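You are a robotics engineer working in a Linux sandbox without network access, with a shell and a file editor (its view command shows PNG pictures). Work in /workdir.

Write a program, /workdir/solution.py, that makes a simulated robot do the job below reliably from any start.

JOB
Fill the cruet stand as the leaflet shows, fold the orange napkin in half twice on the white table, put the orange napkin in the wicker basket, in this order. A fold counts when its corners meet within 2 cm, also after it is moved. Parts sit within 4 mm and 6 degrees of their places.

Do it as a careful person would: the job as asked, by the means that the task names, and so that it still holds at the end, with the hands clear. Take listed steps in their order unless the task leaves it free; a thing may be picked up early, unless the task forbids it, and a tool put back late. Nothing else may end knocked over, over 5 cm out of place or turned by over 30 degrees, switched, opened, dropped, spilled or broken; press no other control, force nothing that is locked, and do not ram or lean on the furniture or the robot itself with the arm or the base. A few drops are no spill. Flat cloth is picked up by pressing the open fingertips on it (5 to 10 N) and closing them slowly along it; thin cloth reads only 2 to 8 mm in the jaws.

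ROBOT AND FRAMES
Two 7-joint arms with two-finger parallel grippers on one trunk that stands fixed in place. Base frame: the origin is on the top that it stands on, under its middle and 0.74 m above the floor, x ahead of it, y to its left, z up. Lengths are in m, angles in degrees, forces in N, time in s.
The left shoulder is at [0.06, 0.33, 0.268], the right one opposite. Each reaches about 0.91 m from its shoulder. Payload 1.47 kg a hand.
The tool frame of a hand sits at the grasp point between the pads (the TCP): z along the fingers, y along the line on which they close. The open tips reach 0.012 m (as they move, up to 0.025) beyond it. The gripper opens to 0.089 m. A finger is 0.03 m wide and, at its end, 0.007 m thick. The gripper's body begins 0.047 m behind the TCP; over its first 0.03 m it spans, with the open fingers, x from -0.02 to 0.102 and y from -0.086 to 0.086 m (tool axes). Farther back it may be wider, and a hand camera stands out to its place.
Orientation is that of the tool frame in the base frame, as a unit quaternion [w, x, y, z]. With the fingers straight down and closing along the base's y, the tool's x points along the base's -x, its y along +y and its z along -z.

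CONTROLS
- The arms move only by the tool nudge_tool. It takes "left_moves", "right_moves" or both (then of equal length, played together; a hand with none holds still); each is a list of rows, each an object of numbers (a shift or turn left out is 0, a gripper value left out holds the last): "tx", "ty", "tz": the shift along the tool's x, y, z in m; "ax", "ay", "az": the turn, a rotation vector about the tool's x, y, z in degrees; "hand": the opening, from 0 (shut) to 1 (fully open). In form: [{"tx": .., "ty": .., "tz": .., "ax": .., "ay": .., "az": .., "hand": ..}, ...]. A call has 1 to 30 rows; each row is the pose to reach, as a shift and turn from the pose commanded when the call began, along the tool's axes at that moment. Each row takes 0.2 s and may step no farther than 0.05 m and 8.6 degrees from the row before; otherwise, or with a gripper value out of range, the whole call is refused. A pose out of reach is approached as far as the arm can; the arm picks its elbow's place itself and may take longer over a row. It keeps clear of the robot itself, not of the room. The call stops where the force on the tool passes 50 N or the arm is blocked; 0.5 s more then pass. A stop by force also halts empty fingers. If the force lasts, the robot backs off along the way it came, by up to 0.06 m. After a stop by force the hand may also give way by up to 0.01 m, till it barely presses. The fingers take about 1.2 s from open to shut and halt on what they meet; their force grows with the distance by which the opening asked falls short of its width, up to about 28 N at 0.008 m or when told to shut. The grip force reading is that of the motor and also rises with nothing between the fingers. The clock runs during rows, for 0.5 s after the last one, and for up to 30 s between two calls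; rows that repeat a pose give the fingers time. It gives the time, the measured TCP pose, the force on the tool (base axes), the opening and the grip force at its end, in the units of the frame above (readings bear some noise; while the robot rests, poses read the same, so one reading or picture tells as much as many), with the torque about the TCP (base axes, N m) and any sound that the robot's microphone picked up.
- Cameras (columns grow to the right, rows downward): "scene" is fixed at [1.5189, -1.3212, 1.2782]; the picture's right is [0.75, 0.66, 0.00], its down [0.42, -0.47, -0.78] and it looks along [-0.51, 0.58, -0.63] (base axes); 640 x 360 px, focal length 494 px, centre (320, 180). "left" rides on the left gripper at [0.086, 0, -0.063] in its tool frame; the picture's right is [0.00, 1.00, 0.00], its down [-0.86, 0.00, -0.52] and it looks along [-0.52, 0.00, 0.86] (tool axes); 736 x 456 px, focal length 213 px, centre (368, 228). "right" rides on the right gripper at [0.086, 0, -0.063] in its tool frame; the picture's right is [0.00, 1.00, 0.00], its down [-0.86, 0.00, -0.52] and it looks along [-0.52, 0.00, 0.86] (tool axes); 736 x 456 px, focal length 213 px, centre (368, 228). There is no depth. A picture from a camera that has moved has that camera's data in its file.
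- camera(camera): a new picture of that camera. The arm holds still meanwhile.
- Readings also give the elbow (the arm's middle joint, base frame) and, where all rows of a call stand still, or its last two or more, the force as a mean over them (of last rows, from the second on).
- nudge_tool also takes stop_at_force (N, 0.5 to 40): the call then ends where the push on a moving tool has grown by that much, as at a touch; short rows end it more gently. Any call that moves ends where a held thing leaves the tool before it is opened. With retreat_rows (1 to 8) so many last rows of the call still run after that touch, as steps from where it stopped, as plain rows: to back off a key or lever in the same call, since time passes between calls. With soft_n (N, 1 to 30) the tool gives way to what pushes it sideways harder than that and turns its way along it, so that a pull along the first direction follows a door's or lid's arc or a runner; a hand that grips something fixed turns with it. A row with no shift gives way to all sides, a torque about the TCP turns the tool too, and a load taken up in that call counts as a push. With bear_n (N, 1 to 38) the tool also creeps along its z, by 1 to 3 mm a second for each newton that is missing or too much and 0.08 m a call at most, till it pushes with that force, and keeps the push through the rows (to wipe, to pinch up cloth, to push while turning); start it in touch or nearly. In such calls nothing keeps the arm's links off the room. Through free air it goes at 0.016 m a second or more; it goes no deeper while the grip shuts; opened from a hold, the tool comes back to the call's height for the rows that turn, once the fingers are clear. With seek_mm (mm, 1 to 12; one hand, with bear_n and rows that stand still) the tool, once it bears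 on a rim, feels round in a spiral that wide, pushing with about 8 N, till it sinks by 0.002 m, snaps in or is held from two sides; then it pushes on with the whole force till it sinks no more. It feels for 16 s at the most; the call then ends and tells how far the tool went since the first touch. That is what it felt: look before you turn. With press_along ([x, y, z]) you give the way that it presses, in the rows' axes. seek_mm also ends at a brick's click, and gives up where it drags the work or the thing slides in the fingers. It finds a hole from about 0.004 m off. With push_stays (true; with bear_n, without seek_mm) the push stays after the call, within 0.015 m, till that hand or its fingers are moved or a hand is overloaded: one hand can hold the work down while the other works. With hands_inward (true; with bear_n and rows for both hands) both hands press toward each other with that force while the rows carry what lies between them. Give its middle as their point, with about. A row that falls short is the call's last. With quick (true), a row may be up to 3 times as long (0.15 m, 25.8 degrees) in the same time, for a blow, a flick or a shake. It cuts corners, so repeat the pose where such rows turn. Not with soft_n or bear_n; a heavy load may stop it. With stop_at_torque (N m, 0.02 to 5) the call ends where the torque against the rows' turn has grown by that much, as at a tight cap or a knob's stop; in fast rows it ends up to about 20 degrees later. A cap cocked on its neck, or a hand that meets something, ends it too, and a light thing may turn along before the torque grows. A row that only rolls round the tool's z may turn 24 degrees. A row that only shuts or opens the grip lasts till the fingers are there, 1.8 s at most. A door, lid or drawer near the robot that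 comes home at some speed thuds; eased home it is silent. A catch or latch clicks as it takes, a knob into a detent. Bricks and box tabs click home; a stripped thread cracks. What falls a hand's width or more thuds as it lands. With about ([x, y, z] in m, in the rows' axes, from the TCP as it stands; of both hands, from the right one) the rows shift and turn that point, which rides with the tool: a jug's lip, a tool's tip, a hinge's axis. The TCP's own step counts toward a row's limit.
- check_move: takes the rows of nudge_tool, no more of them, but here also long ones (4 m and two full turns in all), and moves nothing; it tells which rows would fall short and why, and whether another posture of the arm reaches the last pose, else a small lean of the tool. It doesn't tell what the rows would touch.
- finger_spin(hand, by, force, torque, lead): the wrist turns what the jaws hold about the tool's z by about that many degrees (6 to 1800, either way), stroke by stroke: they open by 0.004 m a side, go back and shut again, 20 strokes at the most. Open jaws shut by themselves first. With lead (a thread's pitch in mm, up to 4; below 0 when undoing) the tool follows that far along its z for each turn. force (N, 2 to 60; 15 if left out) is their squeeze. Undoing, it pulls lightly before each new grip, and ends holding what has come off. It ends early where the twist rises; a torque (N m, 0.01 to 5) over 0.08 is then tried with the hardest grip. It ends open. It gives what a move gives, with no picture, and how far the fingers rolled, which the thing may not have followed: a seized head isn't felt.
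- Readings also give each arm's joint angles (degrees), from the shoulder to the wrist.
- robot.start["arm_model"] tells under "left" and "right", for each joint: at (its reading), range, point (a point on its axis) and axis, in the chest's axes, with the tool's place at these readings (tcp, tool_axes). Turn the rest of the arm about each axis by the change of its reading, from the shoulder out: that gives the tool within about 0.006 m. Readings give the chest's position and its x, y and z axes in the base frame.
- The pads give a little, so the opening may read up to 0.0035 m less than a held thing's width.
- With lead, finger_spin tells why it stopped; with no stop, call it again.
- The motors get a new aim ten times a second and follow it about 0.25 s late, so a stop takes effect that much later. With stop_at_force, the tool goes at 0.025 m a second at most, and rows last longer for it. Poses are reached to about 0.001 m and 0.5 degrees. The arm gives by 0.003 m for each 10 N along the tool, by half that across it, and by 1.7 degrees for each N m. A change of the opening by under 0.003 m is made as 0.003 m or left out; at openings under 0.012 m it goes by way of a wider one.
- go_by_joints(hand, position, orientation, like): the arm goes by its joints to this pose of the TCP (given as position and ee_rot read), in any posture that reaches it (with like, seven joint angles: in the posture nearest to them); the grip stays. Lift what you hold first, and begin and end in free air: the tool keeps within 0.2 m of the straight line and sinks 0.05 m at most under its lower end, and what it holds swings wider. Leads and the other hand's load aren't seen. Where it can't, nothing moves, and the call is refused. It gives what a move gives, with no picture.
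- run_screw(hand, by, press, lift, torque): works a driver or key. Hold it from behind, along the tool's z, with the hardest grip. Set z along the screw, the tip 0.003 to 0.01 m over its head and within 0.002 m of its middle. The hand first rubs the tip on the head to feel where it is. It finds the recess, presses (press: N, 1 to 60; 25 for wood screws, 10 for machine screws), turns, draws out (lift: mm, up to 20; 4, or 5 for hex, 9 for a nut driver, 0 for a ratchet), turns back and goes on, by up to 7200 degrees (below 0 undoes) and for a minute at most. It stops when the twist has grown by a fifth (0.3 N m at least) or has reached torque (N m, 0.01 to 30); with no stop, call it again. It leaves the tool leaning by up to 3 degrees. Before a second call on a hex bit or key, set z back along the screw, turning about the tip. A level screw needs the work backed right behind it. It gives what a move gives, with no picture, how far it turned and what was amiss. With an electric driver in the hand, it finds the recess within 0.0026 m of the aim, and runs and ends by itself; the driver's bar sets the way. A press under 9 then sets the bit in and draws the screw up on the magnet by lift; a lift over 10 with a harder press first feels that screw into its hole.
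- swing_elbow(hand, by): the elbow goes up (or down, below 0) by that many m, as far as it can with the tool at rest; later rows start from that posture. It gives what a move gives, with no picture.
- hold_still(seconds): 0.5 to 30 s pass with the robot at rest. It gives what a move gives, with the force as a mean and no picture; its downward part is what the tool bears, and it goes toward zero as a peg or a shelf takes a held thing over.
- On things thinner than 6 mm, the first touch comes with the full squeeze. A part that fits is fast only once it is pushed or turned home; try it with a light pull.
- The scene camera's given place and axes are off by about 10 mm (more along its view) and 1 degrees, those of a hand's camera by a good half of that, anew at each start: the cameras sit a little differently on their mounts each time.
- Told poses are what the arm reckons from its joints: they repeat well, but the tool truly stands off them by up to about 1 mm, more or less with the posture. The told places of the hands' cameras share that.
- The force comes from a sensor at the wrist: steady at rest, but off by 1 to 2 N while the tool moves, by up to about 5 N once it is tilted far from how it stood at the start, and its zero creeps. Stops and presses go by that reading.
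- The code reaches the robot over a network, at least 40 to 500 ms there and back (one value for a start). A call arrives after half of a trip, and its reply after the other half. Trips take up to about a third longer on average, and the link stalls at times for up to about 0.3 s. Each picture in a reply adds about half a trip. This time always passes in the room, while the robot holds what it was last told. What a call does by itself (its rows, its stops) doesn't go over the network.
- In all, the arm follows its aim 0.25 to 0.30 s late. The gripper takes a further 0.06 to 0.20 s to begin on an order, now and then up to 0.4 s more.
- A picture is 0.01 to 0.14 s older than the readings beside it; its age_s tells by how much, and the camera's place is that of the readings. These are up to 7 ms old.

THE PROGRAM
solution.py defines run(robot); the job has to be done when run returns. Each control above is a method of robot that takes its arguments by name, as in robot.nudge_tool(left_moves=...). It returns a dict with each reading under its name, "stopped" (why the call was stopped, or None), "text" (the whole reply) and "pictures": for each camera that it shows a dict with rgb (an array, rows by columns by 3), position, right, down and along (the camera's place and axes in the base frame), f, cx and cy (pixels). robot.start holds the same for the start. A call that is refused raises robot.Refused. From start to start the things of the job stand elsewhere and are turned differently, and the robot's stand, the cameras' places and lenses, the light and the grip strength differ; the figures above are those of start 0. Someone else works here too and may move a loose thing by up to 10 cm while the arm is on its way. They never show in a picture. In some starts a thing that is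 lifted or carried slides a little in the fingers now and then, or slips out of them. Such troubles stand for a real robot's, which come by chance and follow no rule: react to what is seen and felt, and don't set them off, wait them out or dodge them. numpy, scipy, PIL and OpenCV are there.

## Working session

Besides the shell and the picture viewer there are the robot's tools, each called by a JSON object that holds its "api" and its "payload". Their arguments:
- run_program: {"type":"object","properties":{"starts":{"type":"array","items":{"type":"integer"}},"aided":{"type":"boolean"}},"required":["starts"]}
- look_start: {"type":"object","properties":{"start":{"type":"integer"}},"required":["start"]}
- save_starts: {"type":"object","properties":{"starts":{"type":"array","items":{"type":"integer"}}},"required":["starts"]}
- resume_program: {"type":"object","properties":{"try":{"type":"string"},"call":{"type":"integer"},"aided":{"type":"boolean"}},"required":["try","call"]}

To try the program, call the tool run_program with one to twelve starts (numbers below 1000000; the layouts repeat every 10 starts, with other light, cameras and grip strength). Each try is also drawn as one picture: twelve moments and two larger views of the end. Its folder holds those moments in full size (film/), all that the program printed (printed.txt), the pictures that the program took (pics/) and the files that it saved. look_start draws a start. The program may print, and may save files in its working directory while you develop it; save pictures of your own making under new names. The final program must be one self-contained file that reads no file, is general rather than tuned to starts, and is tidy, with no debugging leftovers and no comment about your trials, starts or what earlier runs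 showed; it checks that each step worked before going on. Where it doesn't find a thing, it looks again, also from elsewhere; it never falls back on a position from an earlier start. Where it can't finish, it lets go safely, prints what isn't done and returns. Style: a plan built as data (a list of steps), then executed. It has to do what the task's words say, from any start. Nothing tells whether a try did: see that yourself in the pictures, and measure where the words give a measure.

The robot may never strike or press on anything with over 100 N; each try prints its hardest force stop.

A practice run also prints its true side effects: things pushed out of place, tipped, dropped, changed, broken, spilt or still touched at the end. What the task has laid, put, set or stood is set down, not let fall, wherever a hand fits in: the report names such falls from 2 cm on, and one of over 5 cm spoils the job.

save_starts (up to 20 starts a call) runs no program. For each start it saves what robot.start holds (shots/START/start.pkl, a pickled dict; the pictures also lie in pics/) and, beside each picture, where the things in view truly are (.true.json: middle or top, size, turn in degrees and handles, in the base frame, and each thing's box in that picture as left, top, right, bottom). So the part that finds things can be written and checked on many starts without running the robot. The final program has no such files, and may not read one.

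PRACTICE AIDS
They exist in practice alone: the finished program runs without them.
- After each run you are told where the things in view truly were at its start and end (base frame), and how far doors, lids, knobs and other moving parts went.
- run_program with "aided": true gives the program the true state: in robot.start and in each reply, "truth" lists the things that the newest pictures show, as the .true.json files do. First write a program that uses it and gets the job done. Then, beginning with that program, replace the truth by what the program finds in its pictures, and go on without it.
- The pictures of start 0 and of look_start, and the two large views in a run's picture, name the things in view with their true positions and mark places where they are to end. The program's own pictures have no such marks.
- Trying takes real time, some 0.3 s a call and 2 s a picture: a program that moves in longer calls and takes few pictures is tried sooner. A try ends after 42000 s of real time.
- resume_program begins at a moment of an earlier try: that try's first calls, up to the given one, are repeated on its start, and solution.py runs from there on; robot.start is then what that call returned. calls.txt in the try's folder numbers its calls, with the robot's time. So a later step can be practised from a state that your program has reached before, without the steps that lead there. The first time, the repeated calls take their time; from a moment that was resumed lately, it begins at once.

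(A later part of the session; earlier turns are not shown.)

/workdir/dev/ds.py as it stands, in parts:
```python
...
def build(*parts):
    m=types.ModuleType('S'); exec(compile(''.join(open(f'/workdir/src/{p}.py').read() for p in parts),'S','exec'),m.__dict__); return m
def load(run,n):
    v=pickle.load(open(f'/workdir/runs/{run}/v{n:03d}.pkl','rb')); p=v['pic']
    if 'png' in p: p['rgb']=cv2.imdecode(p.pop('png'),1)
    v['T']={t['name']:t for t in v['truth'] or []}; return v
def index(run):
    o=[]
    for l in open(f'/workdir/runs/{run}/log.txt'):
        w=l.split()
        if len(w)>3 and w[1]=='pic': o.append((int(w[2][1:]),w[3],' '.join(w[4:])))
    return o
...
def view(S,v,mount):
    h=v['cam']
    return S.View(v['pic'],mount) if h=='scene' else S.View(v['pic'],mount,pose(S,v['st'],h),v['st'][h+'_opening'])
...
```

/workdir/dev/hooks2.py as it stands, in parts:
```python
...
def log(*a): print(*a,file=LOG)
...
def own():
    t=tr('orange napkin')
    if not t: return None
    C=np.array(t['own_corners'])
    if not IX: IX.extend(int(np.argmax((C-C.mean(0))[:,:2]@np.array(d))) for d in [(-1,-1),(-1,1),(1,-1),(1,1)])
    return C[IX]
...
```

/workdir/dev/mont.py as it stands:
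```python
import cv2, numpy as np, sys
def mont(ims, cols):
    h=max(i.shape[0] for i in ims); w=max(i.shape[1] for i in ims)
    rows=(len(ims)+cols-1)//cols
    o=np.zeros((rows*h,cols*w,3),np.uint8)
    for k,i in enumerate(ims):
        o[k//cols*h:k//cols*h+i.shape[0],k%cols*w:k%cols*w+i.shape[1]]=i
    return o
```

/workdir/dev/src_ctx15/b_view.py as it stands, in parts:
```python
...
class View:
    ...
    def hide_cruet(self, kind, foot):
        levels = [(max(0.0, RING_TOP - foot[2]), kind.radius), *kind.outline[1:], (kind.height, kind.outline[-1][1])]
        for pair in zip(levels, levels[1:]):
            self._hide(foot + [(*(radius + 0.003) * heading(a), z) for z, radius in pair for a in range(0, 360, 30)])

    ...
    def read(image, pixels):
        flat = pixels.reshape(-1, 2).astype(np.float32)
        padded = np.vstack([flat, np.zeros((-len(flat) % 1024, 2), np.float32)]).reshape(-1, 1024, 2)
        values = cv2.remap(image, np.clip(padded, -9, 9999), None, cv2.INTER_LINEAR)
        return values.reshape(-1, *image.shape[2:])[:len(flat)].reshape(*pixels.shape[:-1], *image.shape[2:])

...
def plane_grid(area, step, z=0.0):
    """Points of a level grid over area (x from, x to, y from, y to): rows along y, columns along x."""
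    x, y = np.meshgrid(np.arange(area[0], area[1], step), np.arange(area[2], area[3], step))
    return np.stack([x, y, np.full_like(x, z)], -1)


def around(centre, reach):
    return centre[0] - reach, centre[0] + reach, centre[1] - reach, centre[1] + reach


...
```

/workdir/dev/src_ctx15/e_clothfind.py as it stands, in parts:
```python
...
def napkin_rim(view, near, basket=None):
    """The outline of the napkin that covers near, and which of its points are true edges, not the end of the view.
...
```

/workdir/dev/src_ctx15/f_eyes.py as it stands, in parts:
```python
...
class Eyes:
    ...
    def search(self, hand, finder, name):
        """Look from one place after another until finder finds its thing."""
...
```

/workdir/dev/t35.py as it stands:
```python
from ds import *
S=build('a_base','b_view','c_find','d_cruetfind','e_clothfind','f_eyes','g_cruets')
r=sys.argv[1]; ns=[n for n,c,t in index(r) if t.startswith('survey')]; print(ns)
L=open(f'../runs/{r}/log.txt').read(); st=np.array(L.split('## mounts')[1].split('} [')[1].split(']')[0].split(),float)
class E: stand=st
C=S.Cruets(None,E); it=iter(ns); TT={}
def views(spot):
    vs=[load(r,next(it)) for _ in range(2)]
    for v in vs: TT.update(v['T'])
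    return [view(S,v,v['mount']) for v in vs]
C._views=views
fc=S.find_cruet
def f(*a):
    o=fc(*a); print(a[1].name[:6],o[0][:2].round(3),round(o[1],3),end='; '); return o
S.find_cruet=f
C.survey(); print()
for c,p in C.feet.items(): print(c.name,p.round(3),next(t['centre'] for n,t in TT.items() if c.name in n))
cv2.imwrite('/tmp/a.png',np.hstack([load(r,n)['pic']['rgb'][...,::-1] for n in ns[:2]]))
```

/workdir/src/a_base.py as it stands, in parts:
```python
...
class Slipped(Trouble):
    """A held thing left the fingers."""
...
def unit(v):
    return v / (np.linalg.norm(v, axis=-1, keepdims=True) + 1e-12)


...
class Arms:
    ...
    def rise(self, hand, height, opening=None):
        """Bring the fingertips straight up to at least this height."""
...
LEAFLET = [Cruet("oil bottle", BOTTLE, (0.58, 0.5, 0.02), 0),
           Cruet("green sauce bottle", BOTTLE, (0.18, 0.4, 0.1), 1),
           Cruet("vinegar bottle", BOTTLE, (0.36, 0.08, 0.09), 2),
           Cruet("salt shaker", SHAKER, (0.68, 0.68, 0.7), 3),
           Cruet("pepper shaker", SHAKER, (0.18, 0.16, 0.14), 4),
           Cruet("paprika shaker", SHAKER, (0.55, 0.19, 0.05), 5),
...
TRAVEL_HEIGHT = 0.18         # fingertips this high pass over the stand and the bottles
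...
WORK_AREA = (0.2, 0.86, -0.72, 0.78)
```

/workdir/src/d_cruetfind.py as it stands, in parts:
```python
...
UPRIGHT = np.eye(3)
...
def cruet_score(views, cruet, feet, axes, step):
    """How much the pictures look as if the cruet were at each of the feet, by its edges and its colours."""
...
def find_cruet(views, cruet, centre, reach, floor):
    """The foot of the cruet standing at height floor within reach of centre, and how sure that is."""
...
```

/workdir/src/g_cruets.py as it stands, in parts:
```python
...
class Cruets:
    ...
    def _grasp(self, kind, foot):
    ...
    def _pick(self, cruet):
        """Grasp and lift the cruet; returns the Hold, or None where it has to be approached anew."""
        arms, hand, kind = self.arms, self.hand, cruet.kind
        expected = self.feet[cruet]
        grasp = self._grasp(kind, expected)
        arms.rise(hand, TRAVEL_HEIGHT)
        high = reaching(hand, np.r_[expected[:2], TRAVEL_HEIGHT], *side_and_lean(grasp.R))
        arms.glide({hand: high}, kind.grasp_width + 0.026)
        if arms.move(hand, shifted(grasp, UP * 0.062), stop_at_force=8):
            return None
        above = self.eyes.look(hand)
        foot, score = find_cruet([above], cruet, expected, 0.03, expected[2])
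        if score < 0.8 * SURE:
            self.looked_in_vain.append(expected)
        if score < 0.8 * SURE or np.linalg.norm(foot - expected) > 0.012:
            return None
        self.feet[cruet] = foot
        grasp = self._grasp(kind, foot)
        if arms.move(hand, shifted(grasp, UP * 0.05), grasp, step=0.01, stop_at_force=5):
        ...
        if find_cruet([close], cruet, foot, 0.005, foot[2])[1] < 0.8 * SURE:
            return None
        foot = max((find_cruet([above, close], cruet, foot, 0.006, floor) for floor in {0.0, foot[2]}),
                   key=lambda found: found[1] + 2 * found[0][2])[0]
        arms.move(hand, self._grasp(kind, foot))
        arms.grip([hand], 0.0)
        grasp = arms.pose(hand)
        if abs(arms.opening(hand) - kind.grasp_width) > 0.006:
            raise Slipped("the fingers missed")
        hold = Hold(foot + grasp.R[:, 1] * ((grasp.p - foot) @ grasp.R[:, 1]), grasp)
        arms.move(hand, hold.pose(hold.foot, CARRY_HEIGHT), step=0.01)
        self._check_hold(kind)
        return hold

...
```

View /tmp/a.png

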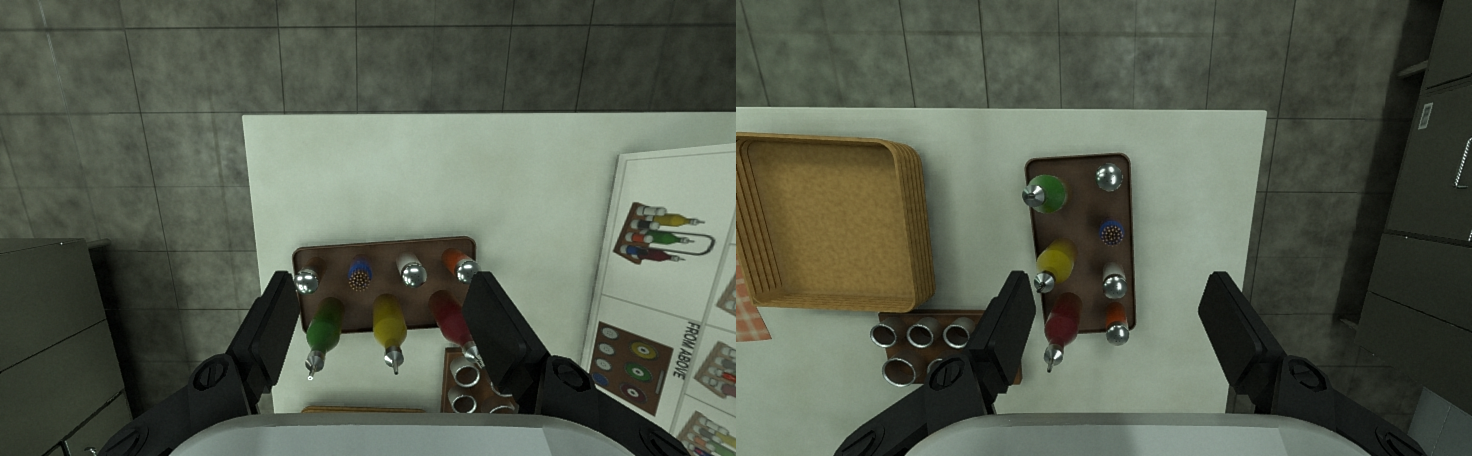

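```bash
cd /workdir/dev; sed -n 75,135p ../src/d_cruetfind.py; cat > t36.py <<'E'
from ds import *
import os
S=build('a_base','b_view','c_find','d_cruetfind','e_clothfind','f_eyes','g_cruets')
for r in sorted(os.listdir('../runs')):
    if r[:3] not in sys.argv[1].split(','): continue
    ns=[n for n,c,t in index(r) if t.startswith('survey')][:2]
    if len(ns)<2: continue
    vs=[load(r,n) for n in ns]; TT={}
    for v in vs: TT.update(v['T'])
    V=[view(S,v,v['mount']) for v in vs]; c=S.LEAFLET[4]; tp=lambda c:np.r_[next(t['centre'] for n,t in TT.items() if c.name in n)[:2],.004]
    for o in S.LEAFLET:
        if o!=c:
            for w in V: w.hide_cruet(o.kind,tp(o))
    spot=np.array(TT['cruet stand']['centre'][:2])+[.19,-.26]
    f,s=S.find_cruet(V,c,spot,.24,.004); e=np.linalg.norm(f-tp(c))
    near=[S.find_cruet(w,c,tp(c),.004,.004)[1] for w in (V,V[:1],V[1:])]
    for w in V: w.hide_cruet(c.kind,tp(c))
    g,gs=S.find_cruet(V,c,spot,.24,.004)
    print(r,'found %.2f err %d'%(s,e*1000),'true',np.round(near,2),'ghost',g[:2].round(2),round(gs,2))
E
python t36.py 048,053
```

```text
    return shape / shown * (0.1 + paint / telling)


def find_cruet(views, cruet, centre, reach, floor):
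    """The foot of the cruet standing at height floor within reach of centre, and how sure that is."""
    step = min(0.004, reach / 3)
    while True:
        feet = plane_grid(around(centre, reach + 1e-6), step, floor).reshape(-1, 3)
        score = cruet_score(views, cruet, feet, UPRIGHT, step)
        centre = feet[score.argmax()]
        if step < 0.0004:
            return centre, score.max()
        step, reach = step / 2.5, step * 1.6


def fallen_score(views, cruet, waists, way, tilt, step):
    axes = lying(way, tilt)
    return cruet_score(views, cruet, waists - cruet.kind.waist * axes[:, 2], axes, step)


def best_fallen(views, cruet, places, ways, step):
    """The best of the ways, for each tilt and its waists in places; returns scores and Fallens, the best first."""
    found = []
    for (tilt, waists), way in itertools.product(places, ways):
        score = fallen_score(views, cruet, waists, way, tilt, step)
        found.append((score.max(), Fallen(waists[score.argmax()], wrap(way), tilt)))
    return sorted(found, key=lambda pair: -pair[0])


def waist_height(kind, tilt):
    """How high the waist of a cruet is that rests on the edge of its foot."""
    return TRAY_FLOOR / 2 + kind.radius * np.sin(np.radians(tilt)) + kind.waist * abs(np.cos(np.radians(tilt)))


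def refine_fallen(views, cruet, fallen, reach, tilting=True):
    """Where exactly the cruet lies, if it is about where fallen has it, and how sure that is."""
    for step in (0.004, 0.002, 0.001):
        spread = np.linspace(-1, 1, 5) * 2500 * step
        places = [(tilt, plane_grid(around(fallen.waist, reach + 1e-6), step,
                                    waist_height(cruet.kind, tilt)).reshape(-1, 3))
                  for tilt in fallen.tilt + (spread if tilting else np.zeros(1))]
        score, fallen = best_fallen(views, cruet, places, fallen.way + spread, step)[0]
        reach = 1.5 * step
    return fallen, score


def find_fallen(views, cruet, centre, reach):
    """How the cruet lies or leans within reach of centre, and how sure that is."""
    def like(waists, radius):
        spots = waists[:, None] + [(*radius * heading(a), 0) for a in range(0, 360, 30)]
        return sum(likeness(view, spots, cruet.colour) * view.sees(spots) for view in views)

    places = []
    for tilt in (90, 75, 60, 45) if cruet.kind is BOTTLE else (90, 75):
        waists = plane_grid(around(centre, reach), 0.004, waist_height(cruet.kind, tilt)).reshape(-1, 3)
        beside = like(waists, cruet.kind.radius + 0.01).reshape(-1, 2, 6).max(1).min(1)
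        places.append((tilt, waists[np.argsort(like(waists, 0.008).mean(1) - beside / 2)[-600:]]))
    rough = best_fallen(views, cruet, places, range(0, 360, 12), 0.004)[:6]
    return max((refine_fallen(views, cruet, fallen, 0.008) for _, fallen in rough), key=lambda found: found[1])


048_start13 found 0.22 err 1 true [0.22 0.24 0.22] ghost [ 0.74 -0.19] 0.14
048_start2 found 0.22 err 0 true [0.22 0.23 0.27] ghost [ 0.61 -0.53] 0.14
048_start21 found 0.29 err 1 true [0.29 0.21 0.34] ghost [ 0.87 -0.24] 0.13
048_start23 found 0.33 err 1 true [0.33 0.28 0.37] ghost [ 0.86 -0.14] 0.14
048_start24 found 0.27 err 0 true [0.27 0.22 0.29] ghost [ 0.61 -0.27] 0.12
048_start27 found 0.20 err 3 true [0.2  0.27 0.17] ghost [ 0.63 -0.42] 0.14
048_start29 found 0.28 err 0 true [0.28 0.28 0.35] ghost [ 0.64 -0.52] 0.12
048_start30 found 0.25 err 1 true [0.25 0.21 0.29] ghost [ 0.79 -0.34] 0.13
048_start38 found 0.19 err 2 true [0.19 0.17 0.3 ] ghost [ 0.67 -0.72] 0.12
048_start39 found 0.25 err 1 true [0.25 0.18 0.34] ghost [ 0.86 -0.43] 0.12
048_start5 found 0.33 err 1 true [0.33 0.31 0.26] ghost [ 0.6  -0.16] 0.24
048_start6 found 0.30 err 0 true [0.3  0.25 0.29] ghost [ 0.57 -0.17] 0.2
053_start13 found 0.27 err 1 true [0.27 0.24 0.31] ghost [ 0.75 -0.42] 0.12
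053_start24 found 0.28 err 1 true [0.28 0.22 0.32] ghost [ 0.62 -0.27] 0.13
053_start29 found 0.27 err 1 true [0.27 0.25 0.35] ghost [ 0.64 -0.52] 0.12
053_start30 found 0.27 err 0 true [0.27 0.2  0.35] ghost [ 0.88 -0.34] 0.12
053_start38 found 0.18 err 3 true [0.18 0.18 0.26] ghost [ 0.66 -0.51] 0.11
053_start39 found 0.23 err 1 true [0.23 0.19 0.34] ghost [ 0.86 -0.43] 0.12
053_start41 found 0.26 err 1 true [0.26 0.21 0.34] ghost [ 0.87 -0.24] 0.12
053_start42 found 0.21 err 2 true [0.21 0.25 0.23] ghost [ 0.61 -0.53] 0.16
053_start43 found 0.27 err 1 true [0.27 0.24 0.34] ghost [ 0.55 -0.42] 0.13
053_start45 found 0.28 err 0 true [0.28 0.23 0.28] ghost [ 0.61 -0.37] 0.18
053_start46 found 0.23 err 2 true [0.23 0.22 0.22] ghost [ 0.62 -0.41] 0.17
053_start47 found 0.14 err 126 true [0.17 0.2  0.14] ghost [ 0.87 -0.33] 0.14
```

```bash
cd /workdir; python - <<'E'
def sub(f,a,b):
    s=open(f).read(); assert s.count(a)==1,(f,a,s.count(a)); open(f,'w').write(s.replace(a,b))
s=open('src/d_cruetfind.py').read(); a=s.index('def find_cruet('); b=s.index('def fallen_score')
s=s[:a]+'''def find_cruet(views, cruet, centre, reach, floor, step=0.004):
    """The foot of the cruet standing at height floor within reach of centre, and how sure that is."""
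    step = min(step, reach / 3)
    grid = plane_grid(around(centre, reach + 1e-6), step, floor)
    feet = grid.reshape(-1, 3)
    score = cruet_score(views, cruet, feet, UPRIGHT, step) * (feet[:, 0] < WORK_AREA[1] - 0.025)
    if step < 0.0004:
        return feet[score.argmax()], score.max()
    peaks = score * (score == ndimage.maximum_filter(score.reshape(grid.shape[:2]), 9).ravel())
    return max((find_cruet(views, cruet, foot, 1.6 * step, floor, step / 2.5)
                for foot in feet[np.argsort(-peaks)[:5 if reach > 0.05 else 1]]), key=lambda found: found[1])


'''+s[b:]
open('src/d_cruetfind.py','w').write(s)
sub('src/g_cruets.py','''        grasp = self._grasp(kind, expected)
        arms.rise(hand, TRAVEL_HEIGHT)
''','''        try:
            grasp = self._grasp(kind, expected)
        except Trouble:
            self.looked_in_vain.append(expected)
            return None
        arms.rise(hand, TRAVEL_HEIGHT)
''')
sub('src/g_cruets.py','''            raise Slipped("the fingers missed")
''','''            self.looked_in_vain.append(foot)
            raise Slipped("the fingers missed")
''')
E
cd dev; python t36.py 053 | cut -c1-90 | tail -4; python t35.py 053_start47 | tail -2; for s in 13 43; do grep "## mounts\|## see\|## bench" ../runs/053_start$s/log.txt | head -5 | cut -c1-240;  grep "fold_once/take\|fold_once/lay" ../runs/053_start$s/log.txt | sed 's/J\[[^]]*\]//g; s/M\[[^]]*\]//g; s/fold_once.//' | cut -c1-210; done
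```

```text
053_start43 found 0.27 err 1 true [0.27 0.24 0.34] ghost [ 0.55 -0.42] 0.13
053_start45 found 0.28 err 0 true [0.28 0.23 0.28] ghost [ 0.61 -0.37] 0.18
053_start46 found 0.23 err 2 true [0.23 0.22 0.22] ghost [ 0.62 -0.41] 0.17
053_start47 found 0.17 err 0 true [0.17 0.2  0.14] ghost [ 0.63 -0.42] 0.13
green sauce bottle [ 0.745 -0.327  0.004] [0.744, -0.328, 0.068]
pepper shaker [ 0.764 -0.403  0.004] [0.764, -0.402, 0.037]
## mounts {'scene': [0.0, 0.0, 0.0, 0.0, 0.0, 0.0], 'left': [3.8, 0.8, 14.3, -11.8, -24.5, 5.7], 'right': [-3.7, -2.1, -5.7, -1.3, 2.4, -4.9]} [0.46614097 0.05165196 0.3341397 ] (0,0)
## see [0.646 0.562] 4.6 [0.352 0.347] ['(0,4)', '(2,1)', '(-2,1)', '(1,-1)'] edge 0.7780000000000006 own [[0.497, 0.372, 0.001], [0.461, 0.714, 0.001], [0.838, 0.402, 0.001], [0.802, 0.743, 0.001]]
## bench [  0.39475892   0.40195999 -15.29002875]
## see [0.396 0.403] -15.4 [0.351 0.344] ['(1,2)', '(2,-1)', '(-2,1)', '(0,-4)'] edge 0.7780000000000006 own [[0.191, 0.278, 0.001], [0.278, 0.61, 0.001], [0.521, 0.189, 0.001], [0.603, 0.521, 0.001]]
## see [0.491 0.378] -16.6 [0.187 0.355] ['(-157,44)', '(-135,48)', '(1,-2)', '(3,-3)'] edge 0.7780000000000006 own [[0.519, 0.186, 0.006], [0.614, 0.507, 0.001], [0.512, 0.192, 0.001], [0.59, 0.527, 0.001]]
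173 319.9 take/poise/glide   L16 [0.2831, 0.5407, 0.2052] F[0.3, -0.1, 0.3]  o0.0528 g0.0  R16 [0.2277, 0.3363, 0.2086] F[0.1, -0.1, -0.1]  o0.0528 g0.1   
174 322.6 take/poise   L5 [0.2821, 0.5407, 0.0854] F[-0.1, -0.2, 0.5]  o0.0528 g0.1  R5 [0.2271, 0.3385, 0.0843] F[-0.1, 0.0, -0.5]  o0.0524 g0.1   
175 pic v045 left take/_hem_close_up
176 pic v046 right take/_hem_close_up
177 324.3 take/poise   L1 [0.2829, 0.5415, 0.0842] F[-0.1, -0.2, 0.4]  o0.0528 g0.1  R1 [0.2246, 0.3381, 0.0837] F[0.0, -0.3, -0.5]  o0.0524 g0.0   
178 325.4 take/pinch   L1 [0.2818, 0.5405, 0.0575] F[-0.1, 0.0, 0.5]  o0.0528 g0.0  R1 [0.2247, 0.3393, 0.057] F[0.1, 0.0, -0.5]  o0.0524 g0.0   
179 327.0 take/pinch   L4 [0.2833, 0.5415, 0.0312] F[0.0, -0.2, 0.5]  o0.0528 g0.2  R4 [0.2247, 0.3387, 0.0317] F[-0.2, -0.2, -0.2]  o0.0524 g0.0   
180 328.9 take/pinch/_level  {'bear_n': 6, 'push_stays': True} L6 [0.2841, 0.5422, 0.0236] F[0.1, -1.3, 7.3]  o0.0532 g0.6  R6 [0.2253, 0.3395, 0.0227] F[-0.5, -1.0, 6.4]  o0.0528 g0.8   
181 332.2 take/pinch  {'bear_n': 6} L13 [0.3092, 0.5354, 0.0264] F[-1.5, -0.3, 6.0]  o0.0025 g3.8  R13 [0.2493, 0.3336, 0.0253] F[-0.9, 0.0, 6.1]  o0.0036 g6.8   
182 334.2 take/pinch   L6 [0.3079, 0.5346, 0.0299] F[-0.2, -0.2, 0.5]  o0.0025 g4.1  R6 [0.2501, 0.3318, 0.0262] F[0.0, 0.3, -0.3]  o0.0025 g3.7   
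183 336.0 lay_over   L5 [0.3084, 0.5347, 0.0664] F[-0.1, -0.4, 0.3]  o0.0025 g3.4  R5 [0.2503, 0.3311, 0.0647] F[0.1, 0.1, -0.4]  o0.0025 g4.3   
184 338.1 lay_over   L7 [0.3671, 0.5186, 0.1655] F[-0.2, -0.5, 0.4]  o0.0025 g3.5  R7 [0.3082, 0.3163, 0.1651] F[-0.1, 0.2, -0.3]  o0.0025 g3.6   
185 341.1 lay_over   L11 [0.506, 0.4749, 0.0772] F[0.0, -0.1, 0.5]  o0.0025 g3.8  R11 [0.4597, 0.2682, 0.0783] F[0.2, 0.1, -0.1]  o0.0025 g3.6   
186 343.4 lay_over   L8 [0.5523, 0.462, 0.0326] F[-0.1, -0.3, 0.5]  o0.0025 g3.4  R8 [0.5025, 0.2509, 0.0338] F[0.8, -0.1, 0.0]  o0.0025 g3.8   
187 345.6 lay_over/spread   L7 [0.5662, 0.4584, 0.0316] F[-0.1, -0.3, 0.5]  o0.03 g0.0  R7 [0.5163, 0.2471, 0.0355] F[0.1, 0.1, -0.2]  o0.03 g0.0   
188 348.5 lay_over/stroke   L11 [0.6012, 0.45, 0.0624] F[-0.2, 0.0, 0.5]  o0.03 g0.0  R11 [0.5515, 0.2378, 0.0649] F[0.1, 0.0, -0.2]  o0.03 g0.1   
189 351.2 lay_over   L6 [0.511, 0.4728, 0.1953] F[0.0, -0.4, 0.6]  o0.03 g0.2  R6 [0.4637, 0.2637, 0.1964] F[-0.2, 0.0, -0.2]  o0.03 g0.1   
## mounts {'scene': [0.0, 0.0, 0.0, 0.0, 0.0, 0.0], 'left': [1.4, 1.0, 5.8, 7.7, -10.4, 1.6], 'right': [-1.4, -3.0, 4.4, -9.0, -0.1, 1.2]} [0.46665551 0.05150245 0.58481409] (1,0)
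## see [0.646 0.562] 4.8 [0.352 0.346] ['(0,4)', '(2,1)', '(-2,3)', '(0,0)'] edge 0.7750000000000006 own [[0.497, 0.372, 0.001], [0.461, 0.714, 0.001], [0.838, 0.402, 0.001], [0.802, 0.743, 0.001]]
## bench [  0.39452842   0.40159922 -15.11896059]
## see [0.394 0.403] -14.5 [0.352 0.345] ['(0,2)', '(0,-1)', '(0,3)', '(0,-1)'] edge 0.7750000000000006 own [[0.19, 0.275, 0.001], [0.274, 0.609, 0.001], [0.521, 0.189, 0.001], [0.599, 0.522, 0.001]]
## see [0.485 0.377] -11.5 [0.178 0.357] ['(-161,36)', '(-154,47)', '(0,2)', '(1,5)'] edge 0.7750000000000006 own [[0.524, 0.188, 0.003], [0.6, 0.515, 0.003], [0.526, 0.184, 0.001], [0.591, 0.522, 0.001]]
184 330.1 take/poise/glide   L16 [0.2783, 0.5402, 0.2062] F[0.0, -0.2, -0.5]  o0.0527 g0.1  R16 [0.2262, 0.3346, 0.2058] F[0.2, 0.0, 0.3]  o0.0524 g0.1   
185 332.1 take/poise   L5 [0.2784, 0.5399, 0.0838] F[0.1, 0.0, -0.4]  o0.0527 g0.1  R5 [0.2251, 0.336, 0.0861] F[0.3, 0.1, 0.3]  o0.0524 g0.1   
186 pic v046 left take/_hem_close_up
187 pic v047 right take/_hem_close_up
188 333.7 take/poise   L1 [0.2771, 0.5397, 0.0856] F[0.0, 0.0, -0.4]  o0.0527 g0.0  R1 [0.224, 0.3363, 0.0831] F[0.0, 0.3, 0.3]  o0.0524 g0.0   
189 334.7 take/pinch   L1 [0.2762, 0.5408, 0.0562] F[0.1, 0.0, -0.1]  o0.0527 g0.1  R1 [0.2248, 0.3354, 0.0576] F[-0.2, 0.2, -0.4]  o0.0524 g0.0   
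190 336.2 take/pinch   L4 [0.277, 0.5406, 0.0317] F[-0.1, 0.0, -0.3]  o0.0527 g0.1  R4 [0.2242, 0.3363, 0.0319] F[0.1, -0.5, 0.2]  o0.0524 g0.0   
191 338.1 take/pinch/_level  {'bear_n': 6, 'push_stays': True} L6 [0.2776, 0.5407, 0.023] F[-2.0, -3.5, 9.6]  o0.0537 g1.5  R6 [0.2246, 0.3375, 0.0232] F[0.3, -1.5, 6.2]  o0.0527 g0.9   
192 339.6 take/pinch/_level  {'bear_n': 6, 'push_stays': True} L4 [0.2773, 0.5415, 0.0228] F[-1.3, -0.1, 5.9]  o0.053 g1.3  R4 [0.2245, 0.3376, 0.0233] F[0.1, -1.6, 5.4]  o0.0527 g0.5   
193 342.9 take/pinch  {'bear_n': 6} L13 [0.303, 0.5358, 0.0257] F[-1.6, 0.1, 7.2]  o0.0037 g4.7  R13 [0.2489, 0.3318, 0.0259] F[-1.0, -0.2, 6.1]  o0.0027 g4.9   
194 344.8 take/pinch   L6 [0.3022, 0.5341, 0.0283] F[0.0, -0.1, -0.6]  o0.002 g27.7  R6 [0.2492, 0.3297, 0.0269] F[0.0, 0.4, 0.1]  o0.0024 g3.6   
195 346.6 lay_over   L5 [0.303, 0.5342, 0.0652] F[0.2, 0.2, -0.7]  o0.002 g27.7  R5 [0.2497, 0.3299, 0.0653] F[0.0, 0.0, 0.0]  o0.0024 g4.0   
196 348.9 lay_over   L7 [0.3616, 0.5181, 0.1653] F[0.2, 0.1, -0.3]  o0.002 g27.9  R7 [0.3088, 0.3144, 0.1655] F[0.0, -0.2, -0.1]  o0.0024 g4.0   
197 351.8 lay_over   L11 [0.5023, 0.4773, 0.0775] F[0.1, -0.1, -0.6]  o0.002 g27.7  R11 [0.4591, 0.2689, 0.0777] F[0.6, 0.1, -0.1]  o0.0024 g3.8   
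198 354.1 lay_over   L8 [0.5496, 0.4651, 0.0311] F[-0.2, -0.7, -0.3]  o0.002 g28.0  R8 [0.503, 0.252, 0.0358] F[0.1, 0.5, -0.1]  o0.0024 g3.4   
199 356.1 lay_over/spread   L7 [0.5638, 0.4615, 0.0308] F[0.0, 0.5, -0.2]  o0.0299 g0.0  R7 [0.5176, 0.2483, 0.0368] F[0.0, 0.0, 0.0]  o0.0299 g0.1   
200 359.2 lay_over/stroke   L11 [0.5993, 0.4527, 0.0615] F[0.0, -0.1, -0.4]  o0.0299 g0.1  R11 [0.5529, 0.239, 0.0666] F[0.3, 0.1, 0.1]  o0.0296 g0.1   
201 361.8 lay_over   L6 [0.5076, 0.4755, 0.1943] F[-0.1, 0.2, -0.8]  o0.0299 g0.0  R6 [0.4632, 0.2658, 0.197] F[-0.1, -0.4, -0.3]  o0.0299 g0.1   
```

```bash
cd /workdir/dev; cat > t37.py <<'E'
import os,re,numpy as np,ast,sys
from ds import *
S=build('a_base'); rows=[]
for r in sorted(os.listdir('../runs')):
    if r[:3] not in sys.argv[1].split(','): continue
    L=open(f'../runs/{r}/log.txt').read().splitlines()
    k=[i for i,l in enumerate(L) if 'fold_once/take/pinch  {' in l or re.search(r'fold_once/\S*pinch +\{',l)]
    f=[l for l in L if l.startswith('## F1')]
    if not k or not f: continue
    k=k[-1]; own=np.array(ast.literal_eval([l for l in L[:k] if l.startswith('## see')][-1].split(' own ')[1]))[:,:2]
    n=S.unit(own[2]+own[3]-own[0]-own[1]); e=S.unit(own[1]-own[0]); n=np.array([e[1],-e[0]])
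    off=[tuple(map(int,m)) for m in re.findall(r'\((-?\d+),(-?\d+)',f[0])]
    P=lambda l:{h:np.array(ast.literal_eval(p)) for h,p in re.findall(r'([LR])\d+ (\[[^]]*\])',l)}
    p=P(L[k]); q=P(L[k-1]); sp=P([l for l in L[k:] if 'lay_over/spread' in l][0]); o=re.findall(r' o([\d.]+)',L[k+1]); far=np.linalg.norm(own[2]-own[0])
    d={h:1000*(p[h][:2]-own[0])@n for h in 'RL'}; z={h:1000*((sp[h][:2]-own[0])@n-.343) for h in 'RL'}
    print(r,'depth R%.0f L%.0f'%(d['R'],d['L']),'end R%.0f L%.0f'%(z['R'],z['L']),'x R%d L%d'%(off[0][0],off[1][0]),'| x-end R%.0f L%.0f'%(off[0][0]-z['R'],off[1][0]-z['L']))
    rows+=[(h,d[h],off[i][0]-z[h]) for i,h in enumerate('RL')]
for h in 'RL':
    a=np.array([r[1:] for r in rows if r[0]==h]); print(h,[(int(d),np.round(a[np.round(a[:,0])==d,1]).astype(int).tolist()) for d in np.unique(np.round(a[:,0]))])
E
python t37.py 029,037,042,043,045,048,053 | tail -14
```

```text
029_start0 depth R43 L47 end R-23 L-32 x R-11 L1 | x-end R12 L33
029_start12 depth R43 L48 end R-23 L-31 x R-14 L6 | x-end R9 L37
029_start3 depth R43 L46 end R-26 L-30 x R-15 L8 | x-end R11 L38
029_start4 depth R46 L49 end R-22 L-28 x R-4 L6 | x-end R18 L34
029_start5 depth R44 L47 end R-22 L-30 x R-12 L4 | x-end R10 L34
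029_start6 depth R45 L49 end R-24 L-29 x R-15 L10 | x-end R9 L39
029_start8 depth R45 L47 end R-22 L-30 x R-14 L9 | x-end R8 L39Traceback (most recent call last):
  File "/workdir/dev/t37.py", line 14, in <module>
    p=P(L[k]); q=P(L[k-1]); sp=P([l for l in L[k:] if 'lay_over/spread' in l][0]); o=re.findall(r' o([\d.]+)',L[k+1]); far=np.linalg.norm(own[2]-own[0])
                                 ~~~~~~~~~~~~~~~~~~~~~~~~~~~~~~~~~~~~~~~~~~~~^^^
IndexError: list index out of range
```

```bash
cd /workdir/dev; sed -i "s/    if not k or not f: continue/    if not k or not f or not any('lay_over\/spread' in l for l in L[k[-1]:]): continue/" t37.py; python t37.py 037,042,043,045,048,053 > /tmp/o.txt; tail -2 /tmp/o.txt; grep "^053\|^048\|start13" /tmp/o.txt
```

```text
R [(40, [13, 15]), (41, [11]), (42, [28, 13, 12, 14]), (43, [17, 8, 14, 13, 13, 14, 12, 15, 16, 10]), (44, [10, 11, 16, 12])]
L [(45, [36, 36, 34]), (46, [35, 33, 37, 31, 36]), (47, [33, 32, 31, 32, 32, 32, 34, 32, 32]), (48, [35, 31, 29]), (49, [55])]
048_start2 depth R44 L47 end R-18 L-28 x R-8 L5 | x-end R10 L33
048_start21 depth R40 L46 end R-22 L-36 x R-9 L-1 | x-end R13 L35
048_start23 depth R43 L46 end R-22 L-28 x R-5 L5 | x-end R17 L33
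048_start27 depth R44 L47 end R-18 L-29 x R-7 L3 | x-end R11 L32
048_start29 depth R43 L46 end R-23 L-42 x R-15 L-5 | x-end R8 L37
048_start30 depth R43 L45 end R-21 L-33 x R-7 L3 | x-end R14 L36
048_start38 depth R43 L48 end R-24 L-33 x R-11 L2 | x-end R13 L35
048_start39 depth R44 L47 end R-19 L-27 x R-3 L4 | x-end R16 L31
048_start5 depth R44 L47 end R-17 L-27 x R-5 L5 | x-end R12 L32
048_start6 depth R43 L47 end R-21 L-28 x R-8 L4 | x-end R13 L32
053_start13 depth R42 L49 end R-20 L-26 x R8 L29 | x-end R28 L55
053_start24 depth R42 L48 end R-17 L-24 x R-4 L7 | x-end R13 L31
053_start29 depth R43 L46 end R-18 L-27 x R-4 L4 | x-end R14 L31
053_start30 depth R42 L45 end R-17 L-27 x R-5 L9 | x-end R12 L36
053_start38 depth R42 L47 end R-18 L-27 x R-4 L5 | x-end R14 L32
053_start39 depth R43 L47 end R-17 L-29 x R-5 L5 | x-end R12 L34
053_start41 depth R40 L45 end R-18 L-28 x R-3 L6 | x-end R15 L34
053_start42 depth R43 L48 end R-16 L-24 x R-1 L5 | x-end R15 L29
053_start43 depth R43 L46 end R-19 L-26 x R-3 L10 | x-end R16 L36
053_start45 depth R41 L47 end R-18 L-28 x R-7 L4 | x-end R11 L32
053_start46 depth R43 L47 end R-18 L-29 x R-8 L3 | x-end R10 L32
```

```bash
cd /workdir/dev; sed -i "s/'lay_over\/spread' in l/re.search('lay_over.*spread +L',l)/g" t37.py; python t37.py 029,031,037,041,042,043,045,048,053 > /tmp/o.txt; tail -2 /tmp/o.txt; grep "start13" /tmp/o.txt; grep -n "depth\|inset" e2[0-3].py | head -8 | cut -c1-260
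```

```text
R [(40, [13, 15]), (41, [13, 11]), (42, [19, 22, 18, 14, 17, 14, 16, 28, 13, 12, 14]), (43, [12, 9, 11, 27, 22, 18, 20, 14, 10, 14, 19, 11, 11, 17, 13, 14, 14, 18, 11, 13, 17, 8, 14, 13, 13, 14, 12, 15, 16, 10]), (44, [10, 19, 13, 26, 18, 20, 12, 12, 12, 13, 15, 12, 15, 7, 10, 11, 16, 12]), (45, [9, 8, 19, 24, 18, 20]), (46, [18, 11, 15, 18]), (48, [34, 51])]
L [(45, [31, 35, 34, 35, 36, 36, 34]), (46, [38, 35, 27, 33, 33, 28, 31, 31, 26, 33, 39, 36, 32, 35, 33, 35, 33, 37, 31, 36]), (47, [33, 34, 39, 30, 31, 30, 29, 36, 31, 34, 36, 32, 32, 38, 27, 33, 28, 33, 32, 31, 32, 32, 32, 34, 32, 32]), (48, [37, 27, 30, 28, 28, 41, 35, 31, 30, 29, 37, 35, 31, 29]), (49, [34, 39, 27, 37, 55]), (52, [29]), (53, [-9]), (54, [-5])]
031_start13 depth R48 L53 end R-23 L-28 x R11 L-37 | x-end R34 L-9
037_start13 depth R48 L54 end R-23 L-30 x R28 L-35 | x-end R51 L-5
042_start13 depth R43 L46 end R-21 L-25 x R-7 L14 | x-end R14 L39
043_start13 depth R43 L49 end R-22 L-25 x R-9 L12 | x-end R13 L37
053_start13 depth R42 L49 end R-20 L-26 x R8 L29 | x-end R28 L55
e20.py:77:    def take(name,hems,D,t,depth,extra,side,outside=0.008,bear=6,aim=0,comp=1):
e20.py:78:        U=heading(D); op=depth+outside; mids={h:p+U*(depth-op/2) for h,p in hems.items()}
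e20.py:129:        depth,aim,bear,high,along=V['carry']; O=np.array(TRUTH['orange napkin']['corners'])[:,:2]; c=O.mean(0); b=b-X*0.005
e20.py:134:        mid=take('c',{h:hem},D,0.0005,depth,0,sd,0.012,bear,aim,0.7)[h]
e20.py:135:        at=lambda p,z: reach(h,np.r_[p,z],sd); A.move(h,at(mid,0.04),step=0.008); end=b+E*(0.088-depth)+off
e21.py:89:    def take(name,hems,D,t,depth,extra,side,outside=0.008,bear=6,aim=0,comp=1,step=0.005,late=False):
e21.py:90:        U=heading(D); op=depth+outside; mids={h:p+U*(depth-op/2) for h,p in hems.items()}
e21.py:141:        along=0; depth,aim,bear,high,step=V['carry']; O=np.array(TRUTH['orange napkin']['corners'])[:,:2]; c=O.mean(0); b=b-X*0.005
```

```bash
cd /workdir/dev; cat > t38.py <<'E'
from ds import *
import os,re,ast
S=build('a_base','b_view','c_find','d_cruetfind','e_clothfind')
for r in sorted(os.listdir('../runs')):
    if r[:3] not in sys.argv[1].split(','): continue
    ix=index(r); cu=[(n,c) for n,c,t in ix if t.startswith('fold_once/take/_hem')][-2:]
    if len(cu)<2: continue
    o=[]
    for n,c in cu:
        v=load(r,n); V=view(S,v,v['mount']); T=v['T']['orange napkin']; C=np.array(T['own_corners'])[:,:2]
        a,b=C[3],C[2]; e=S.unit(b-a); nn=np.array([e[1],-e[0]])
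        rim,te=S.napkin_rim(V,np.array(T['centre'][:2]),None); P=rim[te]; s,d=(P-a)@e,(P-a)@nn; k=np.abs(d)<.012
        prof=[np.median(d[k&(np.abs(s-x)<.012)])*1000 if (k&(np.abs(s-x)<.012)).sum()>3 else np.nan for x in np.linspace(.015,.33,7)]
        o.append(c[0]+' '+' '.join('%4.1f'%p if p==p else '   .' for p in prof)+' tcp %.1f'%(1000*(np.array(v['st'][c+'_position'][:2])-a)@nn))
    print(r[4:].ljust(8),' | '.join(o))
E
python t38.py 053
```

```text
start13  l    .    . -0.7 -5.1  0.7  4.0  5.1 tcp 21.5 | r  1.5 -0.8 -4.6 -7.6    .    .    . tcp 19.6
start24  l    .    . -1.5 -6.7 -0.8  2.1  3.2 tcp 21.1 | r  2.6 -0.2 -4.0 -7.2    .    .    . tcp 19.6
start29  l    .    . -2.4 -7.9 -2.4  0.2  0.9 tcp 19.5 | r  2.1 -0.7 -3.8 -6.7    .    .    . tcp 18.7
start30  l    .    . -3.0 -7.8 -2.2  0.5  1.2 tcp 19.9 | r  1.4 -1.3 -4.6 -7.6    .    .    . tcp 17.4
start38  l    .    . -2.0 -7.3 -1.5  1.9  2.4 tcp 18.3 | r  1.6 -1.2 -4.3 -7.7    .    .    . tcp 20.6
start39  l    .    . -2.7 -8.2 -2.5  1.0  1.9 tcp 20.3 | r  1.8 -0.9 -5.6 -7.9    .    .    . tcp 19.0
start41  l    .    . -2.1 -7.6 -2.3  0.5  1.2 tcp 19.8 | r  0.8 -2.3 -6.1 -8.8    .    .    . tcp 17.9
start42  l    .    .  0.9 -4.3  1.2  3.4  5.1 tcp 21.5 | r  2.2 -0.3 -3.7 -6.0    .    .    . tcp 20.5
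start43  l    .    . -2.6 -7.5 -1.8  1.1  1.7 tcp 21.1 | r  2.8  0.3 -3.4 -5.7    .    .    . tcp 19.2
start45  l    .    . -1.7 -7.0 -1.0  2.3  3.2 tcp 19.4 | r  1.4 -1.1 -4.7 -7.5    .    .    . tcp 18.5
start46  l    .    . -0.5 -5.9 -0.1  2.7  3.1 tcp 21.2 | r  2.0 -0.3 -3.5 -6.6    .    .    . tcp 19.4
```

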